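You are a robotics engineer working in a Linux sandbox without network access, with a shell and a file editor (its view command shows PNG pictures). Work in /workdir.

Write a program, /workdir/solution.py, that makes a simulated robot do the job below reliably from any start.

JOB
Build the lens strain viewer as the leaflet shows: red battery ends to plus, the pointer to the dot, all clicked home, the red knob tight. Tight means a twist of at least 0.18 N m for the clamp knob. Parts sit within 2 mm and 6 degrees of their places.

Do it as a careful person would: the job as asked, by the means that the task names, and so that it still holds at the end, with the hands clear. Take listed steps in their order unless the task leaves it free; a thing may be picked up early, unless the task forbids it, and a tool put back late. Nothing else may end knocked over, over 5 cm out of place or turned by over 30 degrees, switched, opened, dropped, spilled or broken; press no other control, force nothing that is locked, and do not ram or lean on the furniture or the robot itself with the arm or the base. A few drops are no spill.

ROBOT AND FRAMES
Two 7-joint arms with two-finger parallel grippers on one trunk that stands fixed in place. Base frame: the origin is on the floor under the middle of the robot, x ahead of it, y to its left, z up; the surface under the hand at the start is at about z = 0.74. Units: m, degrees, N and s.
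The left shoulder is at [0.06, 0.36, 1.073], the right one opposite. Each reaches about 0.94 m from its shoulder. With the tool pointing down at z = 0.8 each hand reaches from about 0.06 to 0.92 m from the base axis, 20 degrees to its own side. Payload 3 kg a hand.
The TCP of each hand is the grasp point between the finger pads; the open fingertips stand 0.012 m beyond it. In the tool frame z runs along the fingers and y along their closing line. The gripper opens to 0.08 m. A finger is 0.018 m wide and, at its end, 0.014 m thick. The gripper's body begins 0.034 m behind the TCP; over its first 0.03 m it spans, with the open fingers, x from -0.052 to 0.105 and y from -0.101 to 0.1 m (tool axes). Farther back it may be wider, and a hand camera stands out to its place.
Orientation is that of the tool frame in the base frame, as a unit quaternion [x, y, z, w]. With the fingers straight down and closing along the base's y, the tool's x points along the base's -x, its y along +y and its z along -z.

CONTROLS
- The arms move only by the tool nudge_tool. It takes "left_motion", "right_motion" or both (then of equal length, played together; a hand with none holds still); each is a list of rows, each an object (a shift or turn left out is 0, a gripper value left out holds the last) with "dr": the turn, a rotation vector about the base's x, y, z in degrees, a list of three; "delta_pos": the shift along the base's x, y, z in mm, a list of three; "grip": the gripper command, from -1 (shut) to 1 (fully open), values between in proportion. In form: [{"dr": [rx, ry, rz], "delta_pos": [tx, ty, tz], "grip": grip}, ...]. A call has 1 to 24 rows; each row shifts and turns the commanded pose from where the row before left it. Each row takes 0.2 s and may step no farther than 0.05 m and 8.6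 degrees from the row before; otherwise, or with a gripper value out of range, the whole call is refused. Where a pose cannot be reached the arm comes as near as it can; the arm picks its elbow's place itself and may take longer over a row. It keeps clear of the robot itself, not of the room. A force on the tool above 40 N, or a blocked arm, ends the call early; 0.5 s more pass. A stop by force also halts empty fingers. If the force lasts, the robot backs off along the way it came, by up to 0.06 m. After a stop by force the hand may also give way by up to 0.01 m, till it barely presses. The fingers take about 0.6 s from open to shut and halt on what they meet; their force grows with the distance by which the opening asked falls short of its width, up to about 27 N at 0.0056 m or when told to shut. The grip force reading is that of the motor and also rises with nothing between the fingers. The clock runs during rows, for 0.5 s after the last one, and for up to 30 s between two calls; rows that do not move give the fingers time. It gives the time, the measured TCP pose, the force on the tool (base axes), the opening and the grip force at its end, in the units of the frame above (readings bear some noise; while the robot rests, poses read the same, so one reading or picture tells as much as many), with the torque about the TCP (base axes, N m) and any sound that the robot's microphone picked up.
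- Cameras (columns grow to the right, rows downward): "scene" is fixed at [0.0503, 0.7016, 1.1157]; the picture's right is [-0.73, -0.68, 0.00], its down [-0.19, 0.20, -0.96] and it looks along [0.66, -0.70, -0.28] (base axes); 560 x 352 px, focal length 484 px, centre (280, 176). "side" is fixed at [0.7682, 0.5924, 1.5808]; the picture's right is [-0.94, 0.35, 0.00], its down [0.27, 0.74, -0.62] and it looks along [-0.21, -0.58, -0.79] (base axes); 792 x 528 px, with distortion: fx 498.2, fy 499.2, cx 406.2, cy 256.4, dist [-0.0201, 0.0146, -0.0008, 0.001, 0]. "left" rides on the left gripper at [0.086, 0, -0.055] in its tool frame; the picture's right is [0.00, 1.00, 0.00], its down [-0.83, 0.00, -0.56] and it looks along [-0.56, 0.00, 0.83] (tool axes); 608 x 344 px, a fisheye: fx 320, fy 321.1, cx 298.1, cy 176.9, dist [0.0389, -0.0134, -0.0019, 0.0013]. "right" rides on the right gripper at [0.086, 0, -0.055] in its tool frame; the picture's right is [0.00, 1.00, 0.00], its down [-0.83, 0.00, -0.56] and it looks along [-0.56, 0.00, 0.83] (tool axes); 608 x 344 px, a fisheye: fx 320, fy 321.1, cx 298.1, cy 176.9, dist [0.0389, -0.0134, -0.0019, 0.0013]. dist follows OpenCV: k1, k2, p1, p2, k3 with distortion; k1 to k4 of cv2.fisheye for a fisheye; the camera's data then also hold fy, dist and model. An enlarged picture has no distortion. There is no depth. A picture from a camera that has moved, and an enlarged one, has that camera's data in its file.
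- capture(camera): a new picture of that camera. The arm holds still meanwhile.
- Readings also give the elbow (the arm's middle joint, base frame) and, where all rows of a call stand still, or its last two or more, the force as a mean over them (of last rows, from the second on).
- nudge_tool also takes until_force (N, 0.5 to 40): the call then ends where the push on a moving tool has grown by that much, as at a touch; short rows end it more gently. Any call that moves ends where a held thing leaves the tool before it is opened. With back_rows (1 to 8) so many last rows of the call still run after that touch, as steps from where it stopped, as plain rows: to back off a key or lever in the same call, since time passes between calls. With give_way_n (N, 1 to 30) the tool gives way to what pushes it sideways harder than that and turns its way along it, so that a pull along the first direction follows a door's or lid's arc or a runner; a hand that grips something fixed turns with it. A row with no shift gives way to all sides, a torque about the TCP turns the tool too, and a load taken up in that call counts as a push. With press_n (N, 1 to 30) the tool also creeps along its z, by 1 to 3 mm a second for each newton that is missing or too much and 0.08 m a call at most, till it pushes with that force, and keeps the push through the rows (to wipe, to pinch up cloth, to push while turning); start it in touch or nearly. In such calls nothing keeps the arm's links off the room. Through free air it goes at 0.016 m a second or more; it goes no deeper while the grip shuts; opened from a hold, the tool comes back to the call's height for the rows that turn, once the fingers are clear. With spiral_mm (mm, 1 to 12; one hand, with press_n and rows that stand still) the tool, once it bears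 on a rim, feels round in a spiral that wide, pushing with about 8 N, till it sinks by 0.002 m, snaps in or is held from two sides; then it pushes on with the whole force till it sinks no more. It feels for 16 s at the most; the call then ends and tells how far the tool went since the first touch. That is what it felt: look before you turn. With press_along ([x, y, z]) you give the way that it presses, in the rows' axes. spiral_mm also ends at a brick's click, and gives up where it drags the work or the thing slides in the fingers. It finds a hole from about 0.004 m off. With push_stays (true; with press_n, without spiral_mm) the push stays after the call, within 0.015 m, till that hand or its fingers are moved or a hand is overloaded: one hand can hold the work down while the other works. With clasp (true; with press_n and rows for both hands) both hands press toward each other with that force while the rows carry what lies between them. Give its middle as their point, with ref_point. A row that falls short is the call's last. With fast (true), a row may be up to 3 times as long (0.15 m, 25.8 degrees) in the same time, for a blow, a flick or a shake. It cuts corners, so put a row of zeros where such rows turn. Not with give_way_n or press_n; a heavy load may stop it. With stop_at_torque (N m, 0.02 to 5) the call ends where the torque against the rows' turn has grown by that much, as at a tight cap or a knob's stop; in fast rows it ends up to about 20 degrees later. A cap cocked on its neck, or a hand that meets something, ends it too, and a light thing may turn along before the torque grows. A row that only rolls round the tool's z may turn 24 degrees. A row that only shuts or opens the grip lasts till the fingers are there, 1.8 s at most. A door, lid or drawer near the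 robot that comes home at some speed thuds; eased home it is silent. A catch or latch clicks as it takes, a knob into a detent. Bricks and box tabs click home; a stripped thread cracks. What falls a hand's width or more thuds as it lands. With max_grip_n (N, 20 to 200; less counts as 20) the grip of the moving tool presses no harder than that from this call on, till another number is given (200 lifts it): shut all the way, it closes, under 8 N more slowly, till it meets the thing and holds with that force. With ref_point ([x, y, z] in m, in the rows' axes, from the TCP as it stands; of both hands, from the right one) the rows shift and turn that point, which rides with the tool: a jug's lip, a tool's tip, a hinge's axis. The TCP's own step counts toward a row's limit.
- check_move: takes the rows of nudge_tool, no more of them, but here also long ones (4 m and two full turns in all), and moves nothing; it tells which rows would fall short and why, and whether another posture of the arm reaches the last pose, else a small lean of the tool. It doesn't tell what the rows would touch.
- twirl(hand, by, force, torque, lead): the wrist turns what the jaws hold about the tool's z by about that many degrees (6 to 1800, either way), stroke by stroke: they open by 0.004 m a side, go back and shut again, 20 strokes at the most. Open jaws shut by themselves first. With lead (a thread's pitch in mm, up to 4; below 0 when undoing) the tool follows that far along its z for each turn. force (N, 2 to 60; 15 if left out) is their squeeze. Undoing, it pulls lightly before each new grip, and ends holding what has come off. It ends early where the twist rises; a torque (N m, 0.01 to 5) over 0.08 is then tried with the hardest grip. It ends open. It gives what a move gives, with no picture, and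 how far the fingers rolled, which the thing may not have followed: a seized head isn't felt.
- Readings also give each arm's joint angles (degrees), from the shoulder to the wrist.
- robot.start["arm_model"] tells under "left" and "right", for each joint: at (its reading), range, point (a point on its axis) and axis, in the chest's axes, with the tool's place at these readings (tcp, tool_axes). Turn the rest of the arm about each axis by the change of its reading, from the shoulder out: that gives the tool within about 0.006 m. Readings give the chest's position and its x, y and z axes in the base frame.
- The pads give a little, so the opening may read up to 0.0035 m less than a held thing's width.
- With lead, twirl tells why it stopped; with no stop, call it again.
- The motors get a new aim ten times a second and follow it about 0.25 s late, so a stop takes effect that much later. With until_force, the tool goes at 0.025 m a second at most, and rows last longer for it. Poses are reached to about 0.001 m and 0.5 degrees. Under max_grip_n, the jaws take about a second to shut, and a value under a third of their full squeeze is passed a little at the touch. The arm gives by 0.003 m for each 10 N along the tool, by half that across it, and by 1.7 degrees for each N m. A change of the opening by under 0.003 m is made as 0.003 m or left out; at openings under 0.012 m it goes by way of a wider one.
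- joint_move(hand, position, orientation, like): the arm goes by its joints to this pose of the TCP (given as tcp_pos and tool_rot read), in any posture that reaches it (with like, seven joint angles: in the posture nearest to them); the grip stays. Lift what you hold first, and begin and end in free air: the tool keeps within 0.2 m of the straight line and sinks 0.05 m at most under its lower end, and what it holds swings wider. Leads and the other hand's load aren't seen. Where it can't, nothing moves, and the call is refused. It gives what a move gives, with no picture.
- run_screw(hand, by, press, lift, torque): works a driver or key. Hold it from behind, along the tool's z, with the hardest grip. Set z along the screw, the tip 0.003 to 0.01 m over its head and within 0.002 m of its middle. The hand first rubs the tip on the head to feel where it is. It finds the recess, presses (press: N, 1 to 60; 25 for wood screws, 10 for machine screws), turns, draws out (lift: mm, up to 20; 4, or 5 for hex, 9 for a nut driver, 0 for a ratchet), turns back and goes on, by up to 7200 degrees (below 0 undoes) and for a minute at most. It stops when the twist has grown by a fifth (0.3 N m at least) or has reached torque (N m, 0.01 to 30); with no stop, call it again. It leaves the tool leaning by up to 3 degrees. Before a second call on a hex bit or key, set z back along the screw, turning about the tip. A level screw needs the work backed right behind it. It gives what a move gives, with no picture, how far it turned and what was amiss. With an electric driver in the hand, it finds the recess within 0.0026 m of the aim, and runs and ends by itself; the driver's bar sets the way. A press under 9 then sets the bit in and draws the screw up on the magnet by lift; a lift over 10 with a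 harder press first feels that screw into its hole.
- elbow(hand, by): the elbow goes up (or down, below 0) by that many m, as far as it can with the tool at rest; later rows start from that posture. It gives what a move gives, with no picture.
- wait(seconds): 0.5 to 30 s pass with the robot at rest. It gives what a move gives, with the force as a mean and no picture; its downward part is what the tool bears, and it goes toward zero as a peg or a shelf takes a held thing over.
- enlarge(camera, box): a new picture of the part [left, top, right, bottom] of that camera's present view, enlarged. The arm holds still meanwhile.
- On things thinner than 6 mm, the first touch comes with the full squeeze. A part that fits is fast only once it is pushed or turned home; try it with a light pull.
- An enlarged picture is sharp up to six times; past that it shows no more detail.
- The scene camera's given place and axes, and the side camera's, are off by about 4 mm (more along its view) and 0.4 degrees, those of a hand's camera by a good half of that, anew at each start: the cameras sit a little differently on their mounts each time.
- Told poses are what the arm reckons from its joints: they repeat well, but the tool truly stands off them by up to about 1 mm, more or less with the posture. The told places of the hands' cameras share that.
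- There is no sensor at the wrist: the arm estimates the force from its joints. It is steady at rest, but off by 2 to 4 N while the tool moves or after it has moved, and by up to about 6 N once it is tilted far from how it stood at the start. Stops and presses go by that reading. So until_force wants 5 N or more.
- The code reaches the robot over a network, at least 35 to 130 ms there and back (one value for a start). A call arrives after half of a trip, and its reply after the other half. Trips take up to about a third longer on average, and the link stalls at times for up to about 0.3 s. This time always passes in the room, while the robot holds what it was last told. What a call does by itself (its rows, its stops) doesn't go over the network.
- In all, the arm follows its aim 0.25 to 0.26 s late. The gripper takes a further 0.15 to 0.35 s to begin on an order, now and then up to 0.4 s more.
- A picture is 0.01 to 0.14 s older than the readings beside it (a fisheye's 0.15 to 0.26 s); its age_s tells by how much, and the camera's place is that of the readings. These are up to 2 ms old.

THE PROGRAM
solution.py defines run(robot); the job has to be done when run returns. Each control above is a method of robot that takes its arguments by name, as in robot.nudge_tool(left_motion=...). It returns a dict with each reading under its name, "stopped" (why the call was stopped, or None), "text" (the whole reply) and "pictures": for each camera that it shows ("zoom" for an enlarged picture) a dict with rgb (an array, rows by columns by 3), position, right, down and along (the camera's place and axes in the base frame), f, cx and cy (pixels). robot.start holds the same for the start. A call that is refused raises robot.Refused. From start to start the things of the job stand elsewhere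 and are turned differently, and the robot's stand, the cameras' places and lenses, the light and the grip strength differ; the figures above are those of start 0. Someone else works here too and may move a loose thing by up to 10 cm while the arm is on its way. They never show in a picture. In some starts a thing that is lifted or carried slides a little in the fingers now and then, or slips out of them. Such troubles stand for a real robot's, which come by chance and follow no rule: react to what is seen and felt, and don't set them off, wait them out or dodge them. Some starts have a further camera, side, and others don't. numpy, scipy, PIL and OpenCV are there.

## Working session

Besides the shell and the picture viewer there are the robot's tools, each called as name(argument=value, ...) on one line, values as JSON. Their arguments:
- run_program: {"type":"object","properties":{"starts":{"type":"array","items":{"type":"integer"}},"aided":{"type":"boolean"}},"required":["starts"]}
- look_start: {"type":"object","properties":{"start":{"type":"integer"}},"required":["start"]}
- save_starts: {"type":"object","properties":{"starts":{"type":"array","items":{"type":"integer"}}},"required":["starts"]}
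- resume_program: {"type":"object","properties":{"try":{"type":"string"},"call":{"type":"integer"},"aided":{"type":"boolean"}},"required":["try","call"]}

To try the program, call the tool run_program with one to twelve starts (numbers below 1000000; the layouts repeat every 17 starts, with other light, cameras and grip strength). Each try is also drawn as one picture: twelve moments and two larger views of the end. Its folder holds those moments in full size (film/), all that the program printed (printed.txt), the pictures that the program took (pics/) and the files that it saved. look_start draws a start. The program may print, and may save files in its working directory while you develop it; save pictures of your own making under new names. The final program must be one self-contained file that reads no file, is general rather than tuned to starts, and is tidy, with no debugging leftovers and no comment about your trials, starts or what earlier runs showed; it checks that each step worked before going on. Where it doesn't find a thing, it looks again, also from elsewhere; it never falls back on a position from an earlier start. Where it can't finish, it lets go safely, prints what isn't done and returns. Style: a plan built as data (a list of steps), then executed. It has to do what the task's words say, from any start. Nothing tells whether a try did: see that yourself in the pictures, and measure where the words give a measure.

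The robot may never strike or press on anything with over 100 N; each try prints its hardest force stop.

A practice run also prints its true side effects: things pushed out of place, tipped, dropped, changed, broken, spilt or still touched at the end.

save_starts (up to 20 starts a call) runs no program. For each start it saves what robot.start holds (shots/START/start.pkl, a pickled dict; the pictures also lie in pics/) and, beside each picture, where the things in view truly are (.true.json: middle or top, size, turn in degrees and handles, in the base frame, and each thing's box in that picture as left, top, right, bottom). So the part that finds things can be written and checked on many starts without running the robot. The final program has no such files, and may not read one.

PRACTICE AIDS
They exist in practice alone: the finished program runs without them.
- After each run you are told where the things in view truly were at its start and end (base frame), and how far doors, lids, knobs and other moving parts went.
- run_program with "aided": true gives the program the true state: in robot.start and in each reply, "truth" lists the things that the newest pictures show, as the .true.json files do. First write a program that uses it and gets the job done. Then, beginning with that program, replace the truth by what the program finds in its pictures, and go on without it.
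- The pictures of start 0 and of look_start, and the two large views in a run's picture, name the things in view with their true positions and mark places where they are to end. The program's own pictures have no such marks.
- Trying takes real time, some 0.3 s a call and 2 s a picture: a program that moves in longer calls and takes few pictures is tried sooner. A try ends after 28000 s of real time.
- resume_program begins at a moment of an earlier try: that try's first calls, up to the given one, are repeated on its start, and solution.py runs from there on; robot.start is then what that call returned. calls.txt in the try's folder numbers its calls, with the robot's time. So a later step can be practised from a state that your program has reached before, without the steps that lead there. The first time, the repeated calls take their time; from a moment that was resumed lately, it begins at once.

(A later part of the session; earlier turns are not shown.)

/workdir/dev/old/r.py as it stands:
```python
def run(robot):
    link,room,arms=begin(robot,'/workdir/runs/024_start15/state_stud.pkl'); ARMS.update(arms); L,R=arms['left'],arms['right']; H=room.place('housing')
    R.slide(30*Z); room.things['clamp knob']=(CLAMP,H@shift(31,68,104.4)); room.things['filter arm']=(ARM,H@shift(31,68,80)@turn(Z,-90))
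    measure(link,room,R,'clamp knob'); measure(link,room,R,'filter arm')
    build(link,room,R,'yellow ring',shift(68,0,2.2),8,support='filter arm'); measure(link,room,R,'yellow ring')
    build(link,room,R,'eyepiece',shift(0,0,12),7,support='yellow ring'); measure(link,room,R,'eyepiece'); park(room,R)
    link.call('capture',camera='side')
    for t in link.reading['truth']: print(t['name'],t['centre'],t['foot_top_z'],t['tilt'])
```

```bash
cd /workdir && cat src/g_arm.py src/h_room.py
```

```text
# ---------------------------------------------------------------- an arm

class Trouble(Exception):
    """A move or a step did not go as planned."""


class Lost(Trouble):
    """A trouble against which another attempt won't help."""


Load = namedtuple("Load", "name shape T width")  # a held part, its pose in the tool frame, its width between the fingers


class Chain:
    """The joints of one arm. Its postures keep the elbow near its highest."""
    READINESS = np.array([1, 1, 0.05, 1, 0.5, 1, 1])

    def __init__(self, model, chest):
        self.at = np.array(model["at"])
        self.low, self.high = np.array(model["range"]).T
        self.low[3] = 22
        self.points = apply(chest, np.array(model["point"]) * 1000)
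        self.axes = unit(model["axis"]) @ chest[:3, :3].T
        x, _, z = model["tool_axes"]
        self.tool = chest @ frame(np.array(model["tcp"]) * 1000, z, np.array(x))

    def forward(self, joints):
        """The tool's pose, and a point on the axis and the axis of each joint."""
        turns = Rotation.from_rotvec(self.axes * np.radians(joints - self.at)[:, None]).as_matrix()
        T, points, axes = np.eye(4), np.empty((7, 3)), np.empty((7, 3))
        for k, (p, R) in enumerate(zip(self.points, turns)):
            points[k], axes[k] = T[:3, :3] @ p + T[:3, 3], T[:3, :3] @ self.axes[k]
            T = T @ pose(p - R @ p, R)
        return T @ self.tool, points, axes

    def guess(self, goal):
        joints = np.array([0, 20, 0, 105, 0, 60, 0.0])
        joints[0] = heading(goal[:3, 3] - self.points[0]) * np.sign(self.axes[0, 2])
        joints[6] = wrap(heading(goal[:3, 1]) - heading(self.forward(joints)[0][:3, 1])) * np.sign(self.axes[6, 2])
        return joints

    def solve(self, goal, slack=6, near=None):
        """The joint angles for a tool pose, or None where a joint would have less than that slack."""
        joints = self.guess(goal) if near is None else np.array(near)
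        for _ in range(40):
            T, points, axes = self.forward(joints)
            miss = np.r_[(goal[:3, 3] - T[:3, 3]) / 300, cv2.Rodrigues(goal[:3, :3] @ T[:3, :3].T)[0].ravel()]
            if np.abs(miss).max() < 0.003:
                middle = (self.low + self.high) / 2
                joints = wrap(joints - middle) + middle
                return joints if self.slack(joints) > slack else None
            J = np.c_[np.cross(axes, T[:3, 3] - points) / 300, axes].T
            step = np.degrees(self.READINESS * (np.linalg.solve(J * self.READINESS @ J.T + 1e-3 * np.eye(6), miss) @ J))
            joints += step * min(1, 20 / np.abs(step).max())
        return None

    def slack(self, joints):
        return np.minimum(joints - self.low, self.high - joints).min()

    def links(self, joints):
        """Centres and radii of balls that cover the elbow, the forearm and the wrist."""
        tool, points, axes = self.forward(joints)
        elbow = [points[3] + 65 * axes[3], points[3] - 65 * axes[3]]
        forearm = np.linspace(points[3], points[4], 6)
        wrist = [points[5] + 70 * axes[5], points[5] - 55 * axes[5], apply(tool, (0, 0, -210))]
        return np.r_[elbow, forearm, wrist], np.r_[np.full(8, 68), 58, 58, 58]


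class Arm:
    """One arm with its gripper and camera.

    `aim` follows the pose that the arm was last told to hold, `mount` is how far the camera sits off its told place.
    """

    def __init__(self, link, side):
        self.link, self.side = link, side
        self.out = 1 if side == "left" else -1
        start = link.robot.start
        chest = pose(np.array(start["chest position"]) * 1000, np.array(start["chest axes"]).T)
        self.chain = Chain(start["arm_model"][side], chest)
        self.lens = start["pictures"][side]
        self.mount, self.cast = np.eye(4), None
        self.aim = self.tool
        self.load = None

    def reading(self, name):
        return np.array(self.link.reading[f"{self.side}_{name}"], float)

    @property
    def tool(self):
        return pose(self.reading("tcp_pos") * 1000, Rotation.from_quat(self.reading("tool_rot")).as_matrix())

    @property
    def joints(self):
        return self.reading("joint angles")

    @property
    def gap(self):
        return float(self.reading("finger_gap")) * 1000

    @property
    def holds(self):
        return self.load is not None and self.gap > self.load.width / 2

    def nudge(self, rows, **options):
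        """Plays rows; gives the reason of an early end, or None."""
        for first in range(0, len(rows), 24):
            self.link.call("nudge_tool", **{f"{self.side}_motion": rows[first:first + 24]}, **options)
            if self.link.reading["stopped"]:
                self.aim = self.tool
                return self.link.reading["stopped"]
        return None

    def rows_through(self, poses, step):
        rows, here = [], self.aim
        for goal in poses:
            move = np.r_[goal[:3, 3] - here[:3, 3], untwist(goal @ inverse(here))[3:]]
            count = int(np.ceil(max(np.linalg.norm(move[:3]) / step, np.linalg.norm(move[3:]) / 8, 1e-6)))
            rows += [{"delta_pos": list(move[:3] / count), "dr": list(move[3:] / count)}] * count
            here = goal
        return rows

    def follow(self, poses, step=40, **options):
        """Moves through the poses; gives the reason of an early end, or None."""
        rows = self.rows_through(poses, step)
        self.aim = poses[-1]
        return self.nudge(rows, **options)

    def move(self, poses, step=40):
        """Moves through free air and makes sure of the arrival."""
        for _ in range(3):
            stop = self.follow(poses, step)
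            if stop:
                raise Trouble(f"the {self.side} arm was stopped: {stop}")
            distance, turned = apart(self.tool, poses[-1])
            if distance < 2.5 and turned < 1.5:
                return
            self.aim, poses = self.tool, poses[-1:]
            if distance > 25 or turned > 8:
                break
        raise Trouble(f"the {self.side} arm fell short of its pose")

    def swing(self, joints, goal):
        """Goes by the joints to a pose in free air, in the given posture."""
        self.link.call("joint_move", hand=self.side, position=list(goal[:3, 3] / 1000), like=list(joints),
                       orientation=list(Rotation.from_matrix(goal[:3, :3]).as_quat()))
        self.aim = goal
        if self.link.reading["stopped"] or apart(self.tool, goal)[0] > 10:
            self.aim = self.tool
            raise Trouble(f"the {self.side} arm was stopped: {self.link.reading['stopped']}")

    def slide(self, by, step=10, **options):
        return self.follow([shift(*by) @ self.aim], step, **options)

    def trim(self, goal, within=0.3, free=None, tries=5):
        """Works off what the arm misses of a pose close by, but for a miss along `free`."""
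        for attempt in range(tries):
            miss = goal[:3, 3] - self.tool[:3, 3]
            spin = untwist(goal @ inverse(self.tool))[3:]
            across = miss if free is None else miss - free * (miss @ free)
            if np.linalg.norm(across) < within and np.linalg.norm(miss) < 1.2 and np.linalg.norm(spin) < 0.5:
                return
            gain = 1.0 if attempt == 0 and np.linalg.norm(miss) > 1.5 else 0.7
            axes = twist(np.r_[0, 0, 0, gain * spin])[:3, :3] @ self.aim[:3, :3]
            self.follow([pose(self.aim[:3, 3] + gain * miss, axes)], 5)

    def rest(self, rows=2):
        self.nudge([{"delta_pos": [0, 0, 0]}] * rows)

    def feel(self, by, force=7, step=2):
        """Slides till the push grows by that force; tells whether it did."""
        stop = self.slide(by, step, until_force=force)
        if self.load and not self.holds:
            raise Trouble(f"the {self.load.name} slipped out of the fingers")
        return stop is not None

    def open_to(self, gap):
        self.nudge([{"grip": float(np.clip(gap / 40 - 1, -1, 1))}])

    def look(self, point, radius):
        """An enlarged picture of what lies within the radius of a point."""
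        lens = self.lens
        p = apply(inverse(self.tool @ LENS @ self.mount), point)
        off = np.arctan2(np.hypot(p[0], p[1]), p[2])
        bent = off * (1 + sum(k * off ** (2 * i + 2) for i, k in enumerate(lens["dist"])))
        middle = np.array([lens["cx"], lens["cy"]]) + lens["f"] * bent * unit(p[:2])
        size = np.array(lens["rgb"].shape[1::-1], float)
        middle = np.clip(middle, 12, size - 12)
        half = np.minimum(max(45, lens["f"] * np.arctan(radius / np.linalg.norm(p))), np.minimum(middle, size - middle))
        box = [float(v) for v in np.r_[middle - half, middle + half].round(2)]
        picture = self.link.robot.enlarge(camera=self.side, box=box)["pictures"]["zoom"]
        view = View(picture)
        view.tool = pose(self.tool[:3, 3], (view.T @ inverse(LENS))[:3, :3])
        view.T = view.tool @ LENS @ self.mount
        if self.cast is None:
            self.cast = table_tint(view.rgb)
        view.hand, view.cast = fingers(view.tool, self.gap), self.cast
        return view


class Link:
    """The robot, its newest readings and the number of clicks that it has heard."""

    def __init__(self, robot):
        self.robot, self.reading, self.clicks = robot, robot.start, 0

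    def call(self, name, **arguments):
        try:
            self.reading = getattr(self.robot, name)(**arguments)
        except self.robot.Refused as refusal:
            raise Trouble(f"{name} was refused: {refusal}") from None
        self.clicks += any(word in str(self.reading.get("heard")) for word in ("snap", "click"))
        return self.reading



# ---------------------------------------------------------------- the room and the ways through it

class Room:
    """What is known to stand on the table, as (shape, pose) by name, the table's outline and the parts built in."""

    def __init__(self):
        self.things, self.area, self.built = {}, None, []

    def bodies(self, *but):
        return [body for name, body in self.things.items() if name not in but]

    def place(self, name):
        return self.things[name][1]

    def middle(self, name):
        return apply(self.place(name), self.things[name][0].middle)

    def riders(self):
        """The built parts as bodies in the housing's frame."""
        return [(self.things[name][0], inverse(self.place("housing")) @ self.place(name)) for name in self.built]

    def put_housing(self, T):
        self.things.update({name: (shape, T @ at) for name, (shape, at) in zip(self.built, self.riders())})
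        self.things["housing"] = (HOUSING, T)

    def space(self, points, *but, limit=22):
        """How far each point is from anything. Whatever lies to the sides of the table counts as a wall."""
        space = np.minimum(clearance(points, self.bodies(*but), limit), points[:, 2] - TABLE_HEIGHT)
        if self.area is None:
            return space
        return np.minimum(space, np.minimum(points[:, 1] - self.area[:, 1].min(), self.area[:, 1].max() - points[:, 1]))

    def hand_space(self, tool, gap, *but):
        """The least space round the fingers, or round the palm, which is to keep 3 mm farther off."""
        space = self.space(apply(tool, finger_points(gap)), *but).min()
        return space if space < 0 else min(space, self.space(apply(tool, PALM.points), *but).min() - 3)

    def load_space(self, arm, tool):
        return self.space(apply(tool @ arm.load.T, arm.load.shape.points)).min() if arm.load else np.inf

    def arm_space(self, arm, joints):
        centres, radii = arm.chain.links(joints)
        return (self.space(centres, limit=90) - radii).min()

    def posture(self, arm, tool):
        """The joint angles with which the arm reaches the pose and keeps clear, or None."""
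        joints = arm.chain.solve(tool)
        return joints if joints is not None and self.arm_space(arm, joints) > 5 else None

    def route(self, arm, goal):
        """The lowest clear way to the goal: the pose to rise to, the pose to sink from, and the postures for them."""
        def space(tool):
            return min(self.hand_space(tool, arm.gap), self.load_space(arm, tool))

        for rise in (0, 15, 30, 50, 75, 105, 140, 180, 230, 290):
            height = min(arm.aim[2, 3], goal[2, 3]) + rise
            first, last = (shift(z=max(0, height - T[2, 3])) @ T for T in (arm.aim, goal))
            ends = arm.chain.solve(first, -3, arm.joints), arm.chain.solve(last, 2)
            if ends[0] is None or ends[1] is None:
                continue
            count = int(max(np.abs(ends[1] - ends[0]).max() / 8, apart(first, last)[0] / 20)) + 2
            down = [blend(last, goal, share) for share in (0.25, 0.5, 0.75)]
            if all(space(arm.chain.forward(joints)[0]) > 12 and self.arm_space(arm, joints) > 0
                   for joints in np.linspace(*ends, count)) \
                    and all(space(tool) > min(3, space(goal) - 0.5) for tool in down):
                return first, last, ends
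        raise Trouble(f"the {arm.side} arm has no clear way")

    def vantages(self, arm, point, distance, count, *but, pitches=(0, -14, 16)):
        """Tool poses, with little travel between them, from which the camera sees a point from different sides."""
        around = point + grid((-8, 8), (-8, 8), [4])
        options = []
        for pitch in pitches:
            for yaw in range(0, 360, 20):
                tool = looking_at(point, distance, yaw, pitch)
                eye = apply(tool, LENS[:3, 3])
                joints = self.posture(arm, tool) if self.hand_space(tool, 80) > 13 else None
                if joints is not None and arm.chain.slack(joints) > 10:
                    shown = in_sight(around, eye, self.bodies(*but)).mean()
                    options.append((tool, joints, eye - point, 100 * shown - abs(pitch - pitches[0]) / 3))
        chosen, joints = [], arm.joints
        while options and len(chosen) < count:
            scores = [worth - np.abs(other - joints).max() / 8 + min([55] + [angle(way, c[2]) for c in chosen])
                      for _, other, way, worth in options]
            chosen.append(options.pop(int(np.argmax(scores))))
            joints = chosen[-1][1]
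        return [option[0] for option in chosen]
```

```bash
cd /workdir && cat src/i_grip.py src/j_scout.py
```

```text
# ---------------------------------------------------------------- choosing a grip

# The tool in the part's frame, the opening on the part and on the way to it, and where the part is to go.
Hold = namedtuple("Hold", "grip width opening goal price")
LEANS = {lean: turn(Y, 180 + lean) for lean in range(-180, 180, 6)}


def way_in(tool):
    """The direction, as near to straight down as can be, in which the open fingers pass a part."""
    return unit(-Z + tool[:3, 1] * tool[2, 1])


def awkward(arm, tool):
    """A small price for turning the hand away from the middle of its range."""
    return abs(wrap(heading(tool[:3, 1]) - 90 + 45 * arm.out)) / 30


def grips_from_above(arm, kind, T):
    """Gives (price, grasp, lean, grip) for the grips on a part at which the fingers point down."""
    level = turn(Z, heading(T[2, :2]) if kind.round and np.hypot(*T[2, :2]) > 0.06 else 0)
    lines = [(turn(Z, a), False) for a in np.arange(0, 360, kind.spin)] + [(turn(X, a), True) for a in (-90, 90)]
    for (line, endwise), (lean, leaning) in product(lines, LEANS.items()):
        axes = level @ line @ leaning
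        tool = T @ axes
        if tool[2, 2] < -0.55 and abs(tool[2, 1]) < 0.45:
            price = 0.2 * angle(tool[:3, 2], -Z) + 40 * abs(tool[2, 1]) + awkward(arm, tool)
            for grasp, (back, more) in product(kind.grasps, ((0, 0), (1.5, 7), (3, 18))):
                if grasp.endwise == endwise:
                    grip = pose(apply(level, grasp.point) - (grasp.depth + back) * axes[:3, 2], axes[:3, :3])
                    yield price + grasp.price + more, grasp, 90 if endwise else lean, grip


def opening_for(room, arm, name, grip, width, margin):
    """The widest handy opening with which the hand can come to a grip, and a price for the lack of space; or None."""
    shape, T = room.things[name]
    tool = T @ grip
    if room.hand_space(tool, width, name) < margin or shape.distance(apply(grip, PALM.points)).min() < 2:
        return None
    way = [shift(*-back * way_in(tool)) @ tool for back in (0, 3, 14, 26, 40)]
    for play, price in ((9, 0), (6, 5), (4, 12), (2.5, 25)):
        opening = min(80, width + 2 * play)
        if all(room.hand_space(each, opening, name) > margin for each in way) \
                and shape.distance(apply(grip, finger_points(opening))).min() > 1:
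            reached = all(room.posture(arm, each) is not None for each in (way[0], way[-1]))
            return (opening, price + 6 * max(0, 3.5 - room.hand_space(way[1], opening, name))) if reached else None
    return None


def choose_hold(room, name, errand, margin):
    """The cheapest hold with which an errand can be done with a part, or None."""
    options = [(price + errand.price(grasp, lean), grasp, grip)
               for price, grasp, lean, grip in grips_from_above(errand.arm, errand.kind, room.place(name))]
    best = Hold(None, None, None, None, np.inf)
    for price, grasp, grip in sorted(options, key=lambda option: option[0]):
        if price >= best.price:
            break
        way = opening_for(room, errand.arm, name, grip, grasp.width, margin)
        if way:
            opening, tight = way
            more, goal = errand.goal(grip, grasp.width, margin, best.price - price - tight)
            if goal is not None:
                best = Hold(grip, grasp.width, opening, goal, price + tight + more)
    return best if best.price < np.inf else None


class Errand:
    """What an arm is to do with a part. It puts a price on each grasp, and on each pose at which the part may end."""
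    margin = 1.0

    def __init__(self, room, arm, name):
        self.room, self.arm, self.name, self.kind = room, arm, name, kind_of(name)
        self.known = {}

    def fits(self, tool, width, margin):
        """Whether the arm can come down to this pose and let go there."""
        key = (tool.round(1) + 0.0).tobytes(), margin
            self.known[key] = self.room.hand_space(tool, width + 5, self.name) > min(margin, self.margin) \
                and all(self.room.posture(self.arm, shift(z=up) @ tool) is not None for up in (0, 70))

    def goal(self, grip, width, margin, budget=np.inf):
        """The price and the pose of the cheapest end that the hand can reach with this grip."""
        for price, T in sorted(self.goals(grip), key=lambda goal: goal[0]) if budget > 0 else ():
            if price < budget and self.fits(T @ grip, width, margin):
                return price, T
        return np.inf, None


class Building(Errand):
    """The errand of taking a part to its seat, with the tool leaning by so much at most."""
    margin = 0.3

    def __init__(self, room, arm, name, seat, lean):
        super().__init__(room, arm, name)
        self.seat, self.lean = seat, lean

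    def price(self, grasp, lean):
        tilt = angle(self.seat[:3, 2], Z)
        lean = min(abs(wrap(lean - tilt)), abs(wrap(lean + tilt)))
        return 0.8 * lean if grasp.price < 20 and lean < self.lean + 1 else np.inf

    def goals(self, grip):
        seat = self.seat if self.kind.period else self.seat @ turn(Z, -heading(grip[:3, 1]))
        for a in np.arange(0, 360, self.kind.period or 15):
            tool = seat @ turn(Z, a) @ grip
            if abs(tool[2, 1]) < 0.02 and tool[2, 2] < -0.5:
                yield awkward(self.arm, tool), seat @ turn(Z, a)


class Moving(Errand):
    """The errand of setting a part down on a free spot near a point, so that it can be taken better from there."""

    def __init__(self, room, arm, name, near):
        super().__init__(room, arm, name)
        self.spots = free_spots(room, arm, name, near)

    def pitches(self, lean):
        """Gives (price, pitch) for the tool at which the part comes down on, or nearly on, a side that it rests on."""
        return [(70 * rank + 2 * abs(off), pitch) for rank, tilt in enumerate(self.kind.rests) for off in range(-18, 19, 6)
                for pitch in {wrap(lean + tilt + off), wrap(lean - tilt + off)} if -55 < pitch < 43]

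    def price(self, grasp, lean):
        return min(self.pitches(lean), default=[np.inf])[0]

    def goals(self, grip):
        lean = 90 if abs(grip[2, 1]) > 0.7 else round(heading((-grip[2, 2], grip[2, 0])))
        for (price, pitch), yaw in product(self.pitches(lean), range(0, 360, 45)):
            T = upright((0, 0, 0), yaw, pitch) @ inverse(grip)
            low = np.r_[apply(T, self.kind.shape.middle)[:2], apply(T, self.kind.shape.points)[:, 2].min()]
            for rank, spot in enumerate(self.spots):
                yield price - self.price(None, lean) + 3 * rank + awkward(self.arm, T @ grip), shift(*spot - low) @ T


def free_spots(room, arm, name, near):
    """Flat spots for a part near a point, with as much space round them as there is."""
    shape = kind_of(name).shape
    spots = grid(*(np.arange(a, b, 20.0) for a, b in zip(room.area.min(0), room.area.max(0))), [TABLE_HEIGHT])
    reach = np.linalg.norm(spots[:, :2] - arm.chain.points[0, :2], axis=1)
    spots = spots[(reach > 400) & (reach < 680)]
    space = np.array([cv2.pointPolygonTest(room.area, (float(x), float(y)), True) - 20 for x, y, _ in spots])
    for board, place in (body for body in room.bodies() if body[0] in (LEFT_BOARD, RIGHT_BOARD)):
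        inside = 125 - np.abs(apply(inverse(place), spots)[:, :2]).max(1)
        spots[inside > 0, 2] = place[2, 3]
        space = np.minimum(space, np.abs(inside) + 15)
    for other, place in room.bodies(name):
        points = apply(place, other.points)
        points = points[points[:, 2] > TABLE_HEIGHT + 13, :2]
        space = np.minimum(space, KDTree(points).query(spots[:, :2])[0]) if len(points) else space
    worth = np.minimum(space - shape.reach, 60) - 0.08 * np.linalg.norm(spots - near, axis=1)
    chosen = []
    for k in np.argsort(-worth):
        if space[k] > shape.reach + 10 and len(chosen) < 3 and all(np.linalg.norm(spots[k] - c) > 70 for c in chosen):
            chosen.append(spots[k])
    return chosen


# ---------------------------------------------------------------- looking round

# Big parts come first, so that a small one of the same colour is not taken for a piece of them.
SEARCH_ORDER = ("column", "filter arm", "cover", "battery 1", "battery 2", "eyepiece", "teal ring", "yellow ring",
                "diffuser cup", "clamp knob", "lamp", "dimmer knob")


class Scout:
    """Moves the arms, one at a time, and keeps the record of the room up to date with their cameras."""

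    def __init__(self, robot):
        self.link, self.room = Link(robot), Room()
        self.arms = [Arm(self.link, side) for side in ("left", "right")]
        self.parked, self.calibrated = set(), set()
        self.last_seen = {}

    def travel(self, arm, goal):
        first, last, ends = self.room.route(arm, goal)
        if first[2, 3] > arm.aim[2, 3]:
            arm.move([first], 25)
        stages = int(np.abs(ends[1] - ends[0])[:6].max() / 60) + 1
        for joints in np.linspace(*ends, stages + 1)[1:-1]:
            arm.swing(joints, arm.chain.forward(joints)[0])
        arm.swing(ends[1], last)
        if last[2, 3] > goal[2, 3]:
            arm.move([goal], 25)
        arm.rest(1)

    def park(self, *but):
        for arm in self.arms:
            if arm not in but and arm not in self.parked:
                self.travel(arm, upright((450, 380 * arm.out, 1200)))
                self.parked.add(arm)

    def go(self, arm, goal):
        self.park(arm)
        self.parked.discard(arm)
        self.travel(arm, goal)

    def arms_for(self, point):
        """The arms, first the one on whose side of the housing the point lies."""
        return self.arms if point[1] > self.room.place("housing")[1, 3] else self.arms[::-1]

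    def look_round(self, arm, point, distance, radius, count, *but, **options):
        """Gives views of a point from different sides, one after the other."""
        for tool in self.room.vantages(arm, point, distance, count, *but, **options):
            self.go(arm, tool)
            yield arm.look(point, radius)

    def look_from_above(self, arm, point, yaw, pitch):
        """A wide view of the table round a point, or None if the arm can't get there."""
        tool = looking_at(point, 400, yaw * arm.out, pitch)
        if self.room.posture(arm, tool) is None or self.room.hand_space(tool, 80) < 13:
            return None
        self.go(arm, tool)
        return arm.look(point, 270)

    def fit_housing(self, views, hiding=()):
        """Moves the housing's record onto views that show it about where it was; tells whether they do."""
        match = fit(HOUSING, self.room.place("housing"), views, (6, 3, 1.5, 0.8, 0.4), (5, 5, 0.05, 0.01, 0.01, 3),
                    others=[*self.room.bodies("housing"), *hiding])
        if match.share > 0.55:
            self.room.put_housing(match.T)
        return match.share > 0.55

    def calibrate(self, arm, views):
        """Works out how the camera sits on its mount, and the housing's pose, from views of the housing."""
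        housing = self.room.place("housing")
        matches = [fit(HOUSING, housing, [view], (8, 5, 3, 1.5, 0.8, 0.5)) for view in views]
        if len(views) < 3 or min(match.share for match in matches) < 0.5:
            return False

        def placed(x):
            return housing @ shift(*x[6:9]) @ turn(Z, x[9])

        def misses(x):
            each = [untwist(inverse(placed(x)) @ view.T @ twist(x[:6]) @ inverse(view.T) @ match.T)
                    for view, match in zip(views, matches)]
            return np.r_[(each / np.array([0.3, 0.3, 0.3, 0.1, 0.1, 0.07])).ravel(),
                         x[:6] / [2, 2, 2.5, 0.25, 0.25, 0.25], x[8] / 0.5]

        x = least_squares(misses, np.zeros(10)).x
        arm.mount = twist(x[:6])
        self.calibrated.add(arm)
        self.room.put_housing(placed(x))
        return True

    def seek_housing(self, arm):
        """Finds the housing anew, from afar and then from close by; gives the wide view."""
        for x, yaw in ((600, -60), (540, -100), (660, -30), (600, -140)):
            view = self.look_from_above(arm, np.array([x, 0, TABLE_HEIGHT + 20]), yaw, 5)
            T = view and find_housing([view], self.room.riders())
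            if T is None:
                continue
            self.room.put_housing(T)
            if arm in self.calibrated:
                if self.fit_housing(list(self.look_round(arm, T[:3, 3], 230, 125, 2, "housing"))):
                    return view
            elif self.calibrate(arm, list(self.look_round(arm, T[:3, 3], 210, 125, 4, "housing"))):
                view.T = view.T @ arm.mount
                return view
        raise Trouble("the housing is not in sight")

    def survey(self, turned=0):
        """Looks over the whole table and records anew all that is loose."""
        room, views = self.room, []
        for arm, board, shape in zip(self.arms, ("left board", "right board"), (LEFT_BOARD, RIGHT_BOARD)):
            views.append(self.seek_housing(arm))
            side = shift(*room.place("housing")[:3, 3] + (-10, 290 * arm.out, -18))
            wide = [self.look_from_above(arm, side[:3, 3], yaw + turned, pitch) for yaw, pitch in ((0, 8), (-90, 18), (-180, 18))]
            wide = [view for view in wide if view]
            T = find_board(wide, shape, room.place(board) if board in room.things else shift(-25, 0, -8) @ side)
            if T is not None:
                room.things[board] = (shape, T)
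            views += wide
        if "leaflet" not in room.things:
            T = find_leaflet(views, room.place("housing") @ shift(200, 0, -38))
            room.things.update({} if T is None else {"leaflet": (LEAFLET, T)})
            room.area = table_outline(views)
        loose = [name for name in SEARCH_ORDER if name not in room.built]
        for name in loose:
            room.things.pop(name, None)
        for heights in ([20], [48, 75]):
            for name in loose:
                if name not in room.things:
                    self.spot(name, views, heights)

    def spot(self, name, views, heights):
        """Seeks a part in wide views, with its middle at about these heights over the table, and records it."""
        room, kind = self.room, kind_of(name)
        match = None
        if kind.shape is COLUMN and "left board" in room.things:
            held = room.place("left board") @ shift(70, -80, 2.3)
            match = fit(COLUMN, held, views, (2, 1, 0.6), (1, 1, 1, 0.5, 0.5, 1), others=room.bodies())
        for height in heights:
            if match is None or match.share < 0.45:
                match = seek(views, kind, room.bodies(), sites(views, kind, room.bodies(), room.area, height))
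        if match:
            room.things[name] = (kind.shape, match.T)

    def look_about(self, name):
        """Seeks a part round the place where it was last seen."""
        if name in self.last_seen:
            point = np.r_[self.last_seen[name][:2], TABLE_HEIGHT + 20]
            views = list(self.look_round(self.arms_for(point)[0], point, 310, 170, 3, pitches=(14, 0, 26)))
            self.spot(name, views, [20, 48, 75])

    def inspect(self, name):
        """Fits a loose part from close by; gives the views, or None if it is not where the record has it."""
        room, kind = self.room, kind_of(name)
        point, views, bodies = room.middle(name), [], room.bodies(name)
        upright_lamp = kind.shape is LAMP and room.place(name)[2, 2] > 0.5
        self.last_seen[name] = point
        for arm in self.arms_for(point):
            for view in self.look_round(arm, point, 150 + 1.2 * kind.shape.reach, kind.shape.reach + 25, 4 - len(views),
                                        name, pitches=(-28, -20, -10, 0) if upright_lamp else (0, -14, 16)):
                views.append(view)
                if len(views) < 2:
                    continue
                match = settle(views, kind, [room.place(name)], bodies)
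                if match.share < 0.8:
                    match = max(match, seek(views, kind, bodies, [point]) or match, key=lambda m: m.surplus)
                if match.share < 0.4:
                    del room.things[name]
                    return None
                T = keyed(views, kind, match.T, bodies) if match.T[2, 2] > 0.4 else match.T
                room.things[name] = (kind.shape, match.T if T is None else T)
                if T is not None and match.share > (0.75, 0.65, 0.5)[len(views) - 2]:
                    return views
        del room.things[name]
        return None

    def locate(self, name):
        """Makes sure of a loose part's pose, with ever wider searches; gives close views of it."""
        for search in (lambda: None, lambda: self.look_about(name), self.survey, lambda: self.survey(-40)):
            search()
            views = name in self.room.things and self.inspect(name)
            if views:
                return views
        raise Lost(f"the {name} is nowhere in sight")
```

```bash
cd /workdir && cat dev/hooks.py dev/mk.sh dev/sm.py dev/lib.py dev/sub.py; ls dev
```

```text
# ---- dev hooks (not in the final program)
import pickle, os, time, sys
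np.set_printoptions(precision=1,suppress=True,linewidth=220)
DEV=dict(calls=0,looks=0,tag='',b=None,start=None,resume=None,t0=time.time())
NM={'battery':'battery','cover':'battery cover','dimmer knob':'dimmer knob','lamp':'lamp module','diffuser cup':'diffuser cup','teal ring':'teal filter ring','column':'square column','filter arm':'filter arm','clamp knob':'clamp knob','yellow ring':'yellow filter ring','eyepiece':'eyepiece'}
_LOGF=open('log.txt','w')
def LOG(*a): print('[%d %.0f]'%(DEV['calls'],DEV['b'].link.reading['clock'] if DEV['b'] else 0),*a,file=_LOGF,flush=True)
_print=print
def print(*a,**k):
    _print(*a,**k)
    if 'file' not in k: LOG('##',*a)
def vs_truth(name,T):
    kind=kind_of(name); c=apply(T,kind.shape.middle-[0,0,3.9*(kind.shape is LAMP)]); L=[t for t in DEV['b'].link.reading.get('truth') or [] if t['name']==NM[kind.name]]
    s='at %s tilt %.0f yaw %.0f'%(c.round(),angle(T[:3,2],Z),heading(T[:3,0]))
    if not L: return s
    t=min(L,key=lambda t:np.linalg.norm(np.array(t['centre'])*1000-c)); return s+' | err %s true tilt %s yaw %.0f'%((c-np.array(t['centre'])*1000).round(1),t['tilt'],t['yaw'])
_look=Arm.look
def _logged_look(self,point,radius):
    v=_look(self,point,radius); DEV['calls']+=1; b=DEV['b']
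    e=dict(tag=DEV['tag']+':'+sys._getframe(1).f_code.co_name,side=self.side,T=v.T,tool=v.tool,gap=self.gap,f=v.f,centre=v.centre,mount=self.mount,point=np.array(point),radius=radius,call=DEV['calls'],cast=v.cast,
           clock=self.link.reading['clock'],truth=self.link.reading.get('truth'),joints=self.joints,load=self.load and (self.load.name,self.load.T),things={n:T for n,(s,T) in b.room.things.items()},area=b.room.area)
    with open('log.pkl','ab') as f: pickle.dump(e,f)
    v.index=DEV['looks']; DEV['looks']+=1
    return v
Arm.look=_logged_look
_call=Link.call
def _logged_call(self,name,**k):
    try: r=_call(self,name,**k)
    finally: DEV['calls']+=1
    odd=[l for l in r['text'].split('\n') if 'leant' in l or l.startswith('heard') or (l.startswith('stopped') and 'as much as was asked' not in l)]
    if odd or name=='twirl' or 'spiral_mm' in k: LOG('    !',name,[l for l in r['text'].split('\n') if not l.startswith(('left','right','chest','clock','truth','stops so'))])
    return r
Link.call=_logged_call
_fit=fit
def fit(shape,start,views,*a,**k):
    m=_fit(shape,start,views,*a,**k); f=sys._getframe(1); who=f.f_code.co_name
    if who=='<genexpr>': who=f.f_back.f_code.co_name
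    if who in('pick','sight_seat','sits','fit_housing') or (who=='fitted' and f.f_back.f_code.co_name=='sight_load' and start is f.f_back.f_locals['load'].T):
        LOG('    fit',who,'#'+','.join(str(v.index) for v in views),'%.2f'%m.share,np.r_[apply(m.T,shape.middle)-apply(start,shape.middle),untwist(m.T@inverse(start))[3:]])
    return m
def wrapm(cls,name,after=None,before=None):
    f=getattr(cls,name)
    def g(self,*a,**k):
        if before: before(self,*a,**k)
        t=time.process_time(); r=f(self,*a,**k)
        if after: after(self,r,time.process_time()-t,*a,**k)
        return r
    setattr(cls,name,g)
def _init(self,r,t,robot):
    DEV['b']=self
    if DEV['resume']:
        st=DEV['resume']; SHP={'housing':HOUSING,'left board':LEFT_BOARD,'right board':RIGHT_BOARD,'leaflet':LEAFLET}
        self.room.things={n:(SHP.get(n) or kind_of(n).shape,T) for n,T in st['things'].items()}; self.room.area=st['area']; self.room.built=list(st['built']); DEV['calls']=st['calls']
        for a in self.arms:
            a.mount,a.cast,a.aim=st['arms'][a.side]; self.calibrated.add(a)
            if a.side in st['parked']: self.parked.add(a)
def _pre_init(self,robot):
    if DEV['resume']:
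        for k in('arm_model','pictures'): robot.start[k]=DEV['resume']['start'][k]
    DEV['start']=dict(robot.start)
wrapm(Builder,'__init__',_init,_pre_init)
def _save(self,step):
    DEV['tag']=step.part; LOG('=====',step.part,'real %.0f'%(time.time()-DEV['t0']))
    pickle.dump(dict(things={n:T for n,(s,T) in self.room.things.items()},area=self.room.area,built=self.room.built,calls=DEV['calls'],parked=[a.side for a in self.parked],
        arms={a.side:(a.mount,a.cast,a.aim) for a in self.arms},start=DEV['start']),open('state_%s.pkl'%step.part.replace(' ','_'),'wb'))
wrapm(Builder,'fetch',before=_save)
wrapm(Scout,'calibrate',lambda s,r,t,arm,v:LOG('  calibrate',arm.side,r,untwist(arm.mount),untwist(s.room.place('housing'))))
wrapm(Scout,'spot',lambda s,r,t,name,v,h:LOG('  spot',name,h,'#%d..'%v[0].index,'%.0fs'%t,vs_truth(name,s.room.place(name)) if name in s.room.things else 'MISSING'))
wrapm(Scout,'inspect',lambda s,r,t,name:LOG('  inspect',name,r and '#'+','.join(str(v.index) for v in r),'%.0fs'%t,vs_truth(name,s.room.place(name)) if r else 'MISSING'))
wrapm(Builder,'choose',lambda s,r,t,step,m:LOG('  choose',type(r[0]).__name__,r[0].arm.side,'%.0fs price %.0f play %.0f tilt %.0f>%.0f'%(t,r[1].price,r[1].opening-r[1].width,angle((s.room.place(r[0].name)@r[1].grip)[:3,2],-Z),angle((r[1].goal@r[1].grip)[:3,2],-Z)),'goal',r[1].goal[:3,3].round(),'tilt %.0f'%angle(r[1].goal[:3,2],Z)))
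wrapm(Builder,'pick',lambda s,r,t,arm,name,h,v:LOG('  picked gap %.1f/%.1f'%(arm.gap,h.width)))
wrapm(Builder,'lower',lambda s,r,t,arm,step,goal,feeling:LOG('  lower',r,'height %.1f'%s.height(arm,goal),'off',((arm.tool@arm.load.T)[:2,3]-goal[:2,3]),arm.reading('force')))
wrapm(Builder,'push',lambda s,r,t,arm,d,e:LOG('  push',r,'from %.1f'%d,arm.tool[:3,3],arm.reading('force')))
wrapm(Builder,'confirm',lambda s,r,t,arm,step,spin,goal:LOG('  confirmed',vs_truth(step.part,s.room.place(step.part))))
def resume(path):
    """dev/r.py calls this; then resume_program at the call number that the state holds"""
    DEV['resume']=st=pickle.load(open(path,'rb')); PLAN[:]=[s for s in PLAN if s.part not in st['built']]
#!/bin/bash
cd /workdir; cat src/[a-y]_*.py dev/hooks.py "$@" > solution.py
"""compact summary of run logs: python dev/sm.py 030 031 ..."""
import sys,glob,re
for r in sys.argv[1:]:
  for d in sorted(glob.glob('/workdir/runs/%s*'%r)):
    L=open(d+'/log.txt').read().split('\n'); out=[]; part=''; built=0; real=''
    for l in L:
        m=re.match(r'\[(\d+) (\d+)\]\s+(.*)',l)
        if not m: continue
        c,t,s=m.groups(); keep=None
        if s.startswith('====='): part=s[6:].split(' real')[0]; real=s.split('real')[1]
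        elif s.startswith('##'):
            if 'built in' in s and 'does not' not in s: built+=1
            else: keep=s
        elif 'MISSING' in s or 'False' in s: keep=s.split(' [')[0] if s.startswith(('push','calib')) else re.sub(r'\] \[.*',']',s)
        elif s.startswith('choose'):
            if 'Moving' in s or float(re.search(r'price (\S+)',s).group(1))>55: keep=s
        elif s.startswith('!'):
            if 'leant' in s or ('stopped' in s and 'as was asked' not in s and 'torque asked' not in s and 'it sank' not in s) or ('heard' in s and 'heard: snap' not in s): keep=s[:200]
        elif s.startswith('fit'):
            w=s.split(); v=[float(x) for x in re.search(r'\[(.*)\]',s).group(1).split()]
            if float(w[3])<0.62 or max(map(abs,v[:3]))>2.2 or max(map(abs,v[3:]))>4: keep=s
        elif s.startswith(('inspect','spot','confirmed')) and 'err' in s:
            v=[float(x) for x in re.search(r'err \[(.*?)\]',s).group(1).split()]; a,b=re.findall(r'tilt (\d+)',s)
            if max(map(abs,v))>(3.5 if s.startswith('spot') else 2) or (abs(int(a)-int(b))>8 and 'batt' not in s+part): keep=s
        if keep: out.append('  %s %s| %s'%(c,part[:7],re.sub(r'\s+',' ',keep)))
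    print(d.split('/')[-1],'built',built,'real',real); print('\n'.join(out[:40]))
    p=open(d+'/printed.txt').read()
    if 'Traceback' in p: print(p[-700:])
import glob,pickle,sys
sys.path.insert(0,'/workdir/dev')
from mont import mont
from tools import ortho
for _f in sorted(glob.glob('/workdir/src/[a-y]_*.py')):
    exec(compile(open(_f).read(),_f,'exec'))
np.set_printoptions(precision=2,suppress=True,linewidth=200)
def overlay(view,items,zoom=1,others=(),gain=1.3):
    im=(255*(view.rgb[:,:,::-1]/255.)**(1/gain)).astype(np.uint8)
    im=cv2.resize(im,None,fx=zoom,fy=zoom,interpolation=cv2.INTER_CUBIC)
    for shape,T in items:
        p,w=visible_edges(view,shape,T,others)
        for u in (view.project(apply(T,p))+0.5)*zoom-0.5: cv2.circle(im,tuple(np.round(u*16).astype(int)),12,(255,0,255),-1,cv2.LINE_AA,4)
    return im
def rect(view,T,ur,vr,res,grid=10,gain=1.3):
    pic=dict(rgb=view.rgb,position=view.eye/1000,right=view.T[:3,0],down=view.T[:3,1],along=view.T[:3,2],f=view.f,cx=view.centre[0]+.5,cy=view.centre[1]+.5)
    return ortho(pic,T[:3,3]/1000,T[:3,0],T[:3,1],np.array(ur)/1000,np.array(vr)/1000,res/1000,grid/1000,gain)
def load(run):
    run=glob.glob('/workdir/runs/%s*'%run)[0] if not run.startswith('/') else run
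    E=[]
    with open(run+'/log.pkl','rb') as f:
        while True:
            try: E.append(pickle.load(f))
            except EOFError: break
    pics=sorted(glob.glob(run+'/pics/*_zoom.png'),key=lambda p:int(p.split('/')[-1].split('_')[0]))[-len(E):]
    V=[]
    for i,(e,p) in enumerate(zip(E,pics)):
        v=View.__new__(View); v.__dict__.update(e); v.rgb=np.ascontiguousarray(cv2.imread(p)[:,:,::-1]); v.blurred={}; v.maps=None; v.hand=fingers(v.tool,v.gap); v.file=p; v.index=i
        V.append(v)
    for v in V:
        if getattr(v,'cast',None) is None: v.cast=table_tint([u for u in V if u.side==v.side][0].rgb)
    return V

import json
def truths(s):
    """all things of layout s (start positions), name -> list of dicts"""
    out={}
    def add(t):
        L=out.setdefault(t['name'],[])
        if all(np.linalg.norm(np.subtract(t['centre'],u['centre']))>0.005 for u in L): L.append(t)
    for f in glob.glob(f'/workdir/shots/{s%17}/pics/*.true.json'):
        j=json.load(open(f))
        for t in (j if isinstance(j,list) else j['things']): add(t)
    return out
def tpose(t,shape):
    """pose from a truth entry, for upright things"""
    c=np.array(t['centre'])*1000; n=t['name']
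    if shape is BATTERY: return frame(c,turn(Z,t['yaw'])[:3,0],Z)
    if shape is HOUSING: return shift(c[0],c[1],778)
    if 'board' in n: return shift(c[0],c[1],752)@turn(Z,t['yaw']+90)
    if 'leaflet' in n: return shift(c[0],c[1],740)@turn(Z,t['yaw']+90)@shift(-96.5)
    return shift(*c)@turn(Z,t['yaw'])@shift(*-shape.middle)@shift(z=3.9*(shape is LAMP))
SH={'battery':BATTERY,'battery cover':COVER,'dimmer knob':DIMMER,'lamp module':LAMP,'diffuser cup':CUP,'teal filter ring':TEAL,'square column':COLUMN,'filter arm':ARM,'clamp knob':CLAMP,'yellow filter ring':YELLOW,'eyepiece':EYEPIECE,
'viewer housing':HOUSING,'left strain viewer parts board':LEFT_BOARD,'right strain viewer parts board':RIGHT_BOARD,'strain viewer leaflet':LEAFLET}
def edgepic(v,shape,T,others=(),size=500,width=.5):
    im=(255*(v.rgb[:,:,::-1]/255.)**(1/1.4)).astype(np.uint8); p,w=visible_edges(v,shape,T,others); px,ac,wt=match_edges(v,T,p,w,max(width,.8)); u=v.project(apply(T,p))
    miss=((u-px)*ac).sum(1)/v.scale(apply(T,p))
    for a,m,k in zip(u,miss,wt): cv2.circle(im,tuple(np.round(a*16).astype(int)),24,(255,0,0) if k<.3 else (0,255,0) if abs(m)<.25 else (0,0,255),-1,cv2.LINE_AA,4)
    return cv2.resize(im,(size,size),interpolation=cv2.INTER_AREA)
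def sheet(ims,cols,name='a'):
    ims=ims+[ims[0]*0]*(-len(ims)%cols); cv2.imwrite('/workdir/pics/%s.png'%name,np.vstack([np.hstack(ims[i:i+cols]) for i in range(0,len(ims),cols)]))
def sub(p,a,b):
    p='/workdir/'+p; s=open(p).read(); assert s.count(a)==1,(p,s.count(a),a); open(p,'w').write(s.replace(a,b))
arm0.py
ba.py
base.py
col.py
d1.py
dims.py
ft.py
h.pkl
he.py
hfit.py
hfit2.py
hooks.py
lib.py
mk.sh
mont.py
old
pfit.py
pfit2.py
rig.py
sm.py
sub.py
t1.py
t2.py
t3.py
tools.py
tune.py
```

```bash
cd /workdir && awk '/===== lamp/{p=1} p' runs/030_start34/log.txt | cut -c1-260 | head -80; echo; tail -22 runs/030_start36/log.txt | cut -c1-400
```

```text
[234 331] ===== lamp real 325
[240 338]   inspect lamp #50,51 1s at [ 814. -254.  751.] tilt 179 yaw -163 | err [-0.2  0.2 -0. ] true tilt 180 yaw -55
[240 338]   choose Moving right 5s price 149 play 18 tilt 42>36 goal [ 718. -296.  767.] tilt 102
[244 351]     fit pick #52 0.88 [ 0.3 -0.5 -0.8 -1.  -0.2 -0.1]
[244 351]     fit pick #52,50,51 1.00 [-0.  -0.  -0.  -0.  -0.1 -0. ]
[254 363]   picked gap 24.5/26.0
[259 372]     fit fitted #53 1.00 [-1.5 -0.   0.5  0.  -3.5  0. ]
[271 387]   inspect lamp #54,55 0s at [ 719. -297.  765.] tilt 90 yaw 44 | err [ 0.4 -0.2 -0.1] true tilt 90 yaw -136
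[271 387]   choose Moving right 2s price 37 play 18 tilt 48>36 goal [ 714. -291.  753.] tilt 6
[276 395]     fit pick #56 0.99 [-0.   0.1 -0.6  0.5  0.5 -0.3]
[276 395]     fit pick #56,54,55 0.98 [-0.   0.   0.   0.2  0.2 -0. ]
[286 407]   picked gap 24.5/26.0
[292 414]     fit fitted #57 0.97 [-0.1 -0.   0.  -0.   0.1  0. ]
[304 429]   inspect lamp #58,59 1s at [ 711. -295.  761.] tilt 33 yaw -120 | err [-0.2  0.4 -0.8] true tilt 32 yaw -31
[304 429]   choose Building right 0s price 12 play 18 tilt 27>6 goal [709.   5. 786.] tilt 0
[308 433]     fit pick #60 1.00 [ 0.1  0.  -0.2  0.4 -0.   0.1]
[308 433]     fit pick #60,58,59 1.00 [ 0.  -0.1 -0.   0.1 -0.2 -0.1]
[318 445]   picked gap 24.8/26.0
[321 450]     fit fit_housing #61 0.98 [ 0.1  0.1  0.   0.  -0.  -0.1]
[324 453]     fit fitted #62 1.00 [-0.1 -0.   0.5 -0.  -0.  -0. ]
[325 453]     fit sight_seat #63 0.97 [-0.  -0.1 -0.1  0.   0.  -0.1]
[327 456]   lower True height 6.0 off [0.4 0.4] [-2.7  1.7  0.4]
[330 466]   push False from 6.0 [712.    5.3 800.1] [4.1 3.5 1.3]
[334 470]     fit fitted #64 1.00 [ 0.5  0.  -0.9  0.  -3.3  0. ]
[335 470]     fit sight_seat #65 0.21 [-0.7 -0.4 -0.  -0.  -0.   0. ]
[338 472]     fit fit_housing #66 0.10 [-4.9 -0.6 -0.  -0.  -0.   1.1]
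[350 487] ## lamp: the housing is not in sight
[352 492]     ! joint_move ['stopped (right hand): the force on the tool passed its limit at 70 N (the readings are from after the stop); the commanded pose is now the measured one']
[352 492] ## while freeing the right hand: the right arm was stopped: stopped (right hand): the force on the tool passed its limit at 70 N (the readings are from after the stop); the commanded pose is now the measured one
[352 492] ===== lamp real 468
[352 492] ## lamp: a hand is not free
[354 495]     ! joint_move ['stopped (right hand): the force on the tool passed its limit at 125 N (the readings are from after the stop); the commanded pose is now the measured one']
[354 495] ## while freeing the right hand: the right arm was stopped: stopped (right hand): the force on the tool passed its limit at 125 N (the readings are from after the stop); the commanded pose is now the measured one
[354 495] ===== lamp real 473
[354 495] ## lamp: a hand is not free
[356 498]     ! joint_move ['stopped (right hand): the force on the tool passed its limit at 141 N (the readings are from after the stop); the commanded pose is now the measured one']
[356 498] ## while freeing the right hand: the right arm was stopped: stopped (right hand): the force on the tool passed its limit at 141 N (the readings are from after the stop); the commanded pose is now the measured one
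[356 498] ===== lamp real 478
[356 498] ## lamp: a hand is not free
[358 502]     ! joint_move ['stopped (right hand): the force on the tool passed its limit at 209 N (the readings are from after the stop); the commanded pose is now the measured one']
[358 502] ## while freeing the right hand: the right arm was stopped: stopped (right hand): the force on the tool passed its limit at 209 N (the readings are from after the stop); the commanded pose is now the measured one
[358 502] ===== lamp real 483
[358 502] ## lamp: a hand is not free
[360 505]     ! joint_move ['stopped (right hand): the force on the tool passed its limit at 94 N (the readings are from after the stop); the commanded pose is now the measured one']
[360 505] ## while freeing the right hand: the right arm was stopped: stopped (right hand): the force on the tool passed its limit at 94 N (the readings are from after the stop); the commanded pose is now the measured one
[360 505] ===== lamp real 487
[360 505] ## lamp: a hand is not free
[362 508]     ! joint_move ['stopped (right hand): the force on the tool passed its limit at 88 N (the readings are from after the stop); the commanded pose is now the measured one']
[362 508] ## while freeing the right hand: the right arm was stopped: stopped (right hand): the force on the tool passed its limit at 88 N (the readings are from after the stop); the commanded pose is now the measured one
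[362 508] ===== lamp real 492
[362 508] ## lamp: a hand is not free
[364 511]     ! joint_move ['stopped (right hand): the force on the tool passed its limit at 99 N (the readings are from after the stop); the commanded pose is now the measured one']
[364 511] ## while freeing the right hand: the right arm was stopped: stopped (right hand): the force on the tool passed its limit at 99 N (the readings are from after the stop); the commanded pose is now the measured one
[364 511] ## Not done: lamp, diffuser cup, teal ring, column, filter arm, clamp knob, yellow ring, eyepiece

[507 675]   confirmed at [660.  82. 870.] tilt 0 yaw -90 | err [-0.1 -0.3  0.7] true tilt 2 yaw -90
[507 675] ## filter arm: built in
[507 675] ===== clamp knob real 640
[516 687]   inspect clamp knob #104,105 1s at [ 637. -121.  759.] tilt 2 yaw 0 | err [-0.6 -0.3 -0.4] true tilt 0 yaw -112
[516 687]   choose Building right 0s price 1 play 18 tilt 2>0 goal [660. 123. 882.] tilt 0
[520 692]     fit pick #106 1.00 [ 0.5  1.  -0.4 -0.3 -0.2  0. ]
[520 692]     fit pick #106,104,105 0.89 [-0.2  0.1  0.6  0.3 -0.5 -0. ]
[528 702]   picked gap 26.9/28.0
[532 706]     fit fit_housing #107 0.97 [-0.2  0.1  0.  -0.  -0.   0.2]
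[535 710]     fit fitted #108 0.97 [-0.6  0.   0.8  0.   0.6 -0. ]
[536 710]     fit sight_seat #109 0.70 [-0.2  0.3 -0.   0.  -0.  -0. ]
[538 714]   lower True height 5.5 off [ 0.7 -0. ] [-2.1 -0.2  0.2]
[539 777]     ! twirl ['fingers rolled: 900.0', 'strokes: 7']
[540 839]     ! twirl ['fingers rolled: 900.0', 'strokes: 7']
[541 878]     ! twirl ['fingers rolled: 356.0', 'strokes: 5', 'stopped: the twist at the wrist rose to the torque asked for']
[542 895]     ! twirl ['fingers rolled: 53.0', 'strokes: 2', 'stopped: the twist at the wrist rose to the torque asked for']
[543 933]     ! twirl ['fingers rolled: 195.0', 'strokes: 5', 'stopped: the twist at the wrist rose to the torque asked for']
[544 967]     ! twirl ['fingers rolled: 302.0', 'strokes: 4', 'stopped: the twist at the wrist rose to the torque asked for']
[545 982]     ! twirl ['fingers rolled: 36.0', 'strokes: 2', 'stopped: the twist at the wrist rose to the torque asked for']
[546 1032]     ! twirl ['fingers rolled: 322.0', 'strokes: 5', 'stopped: the twist at the wrist rose to the torque asked for']
[547 1034] ## clamp knob: it does not come tight
[548 1036] ## Not done: clamp knob, yellow ring, eyepiece
```

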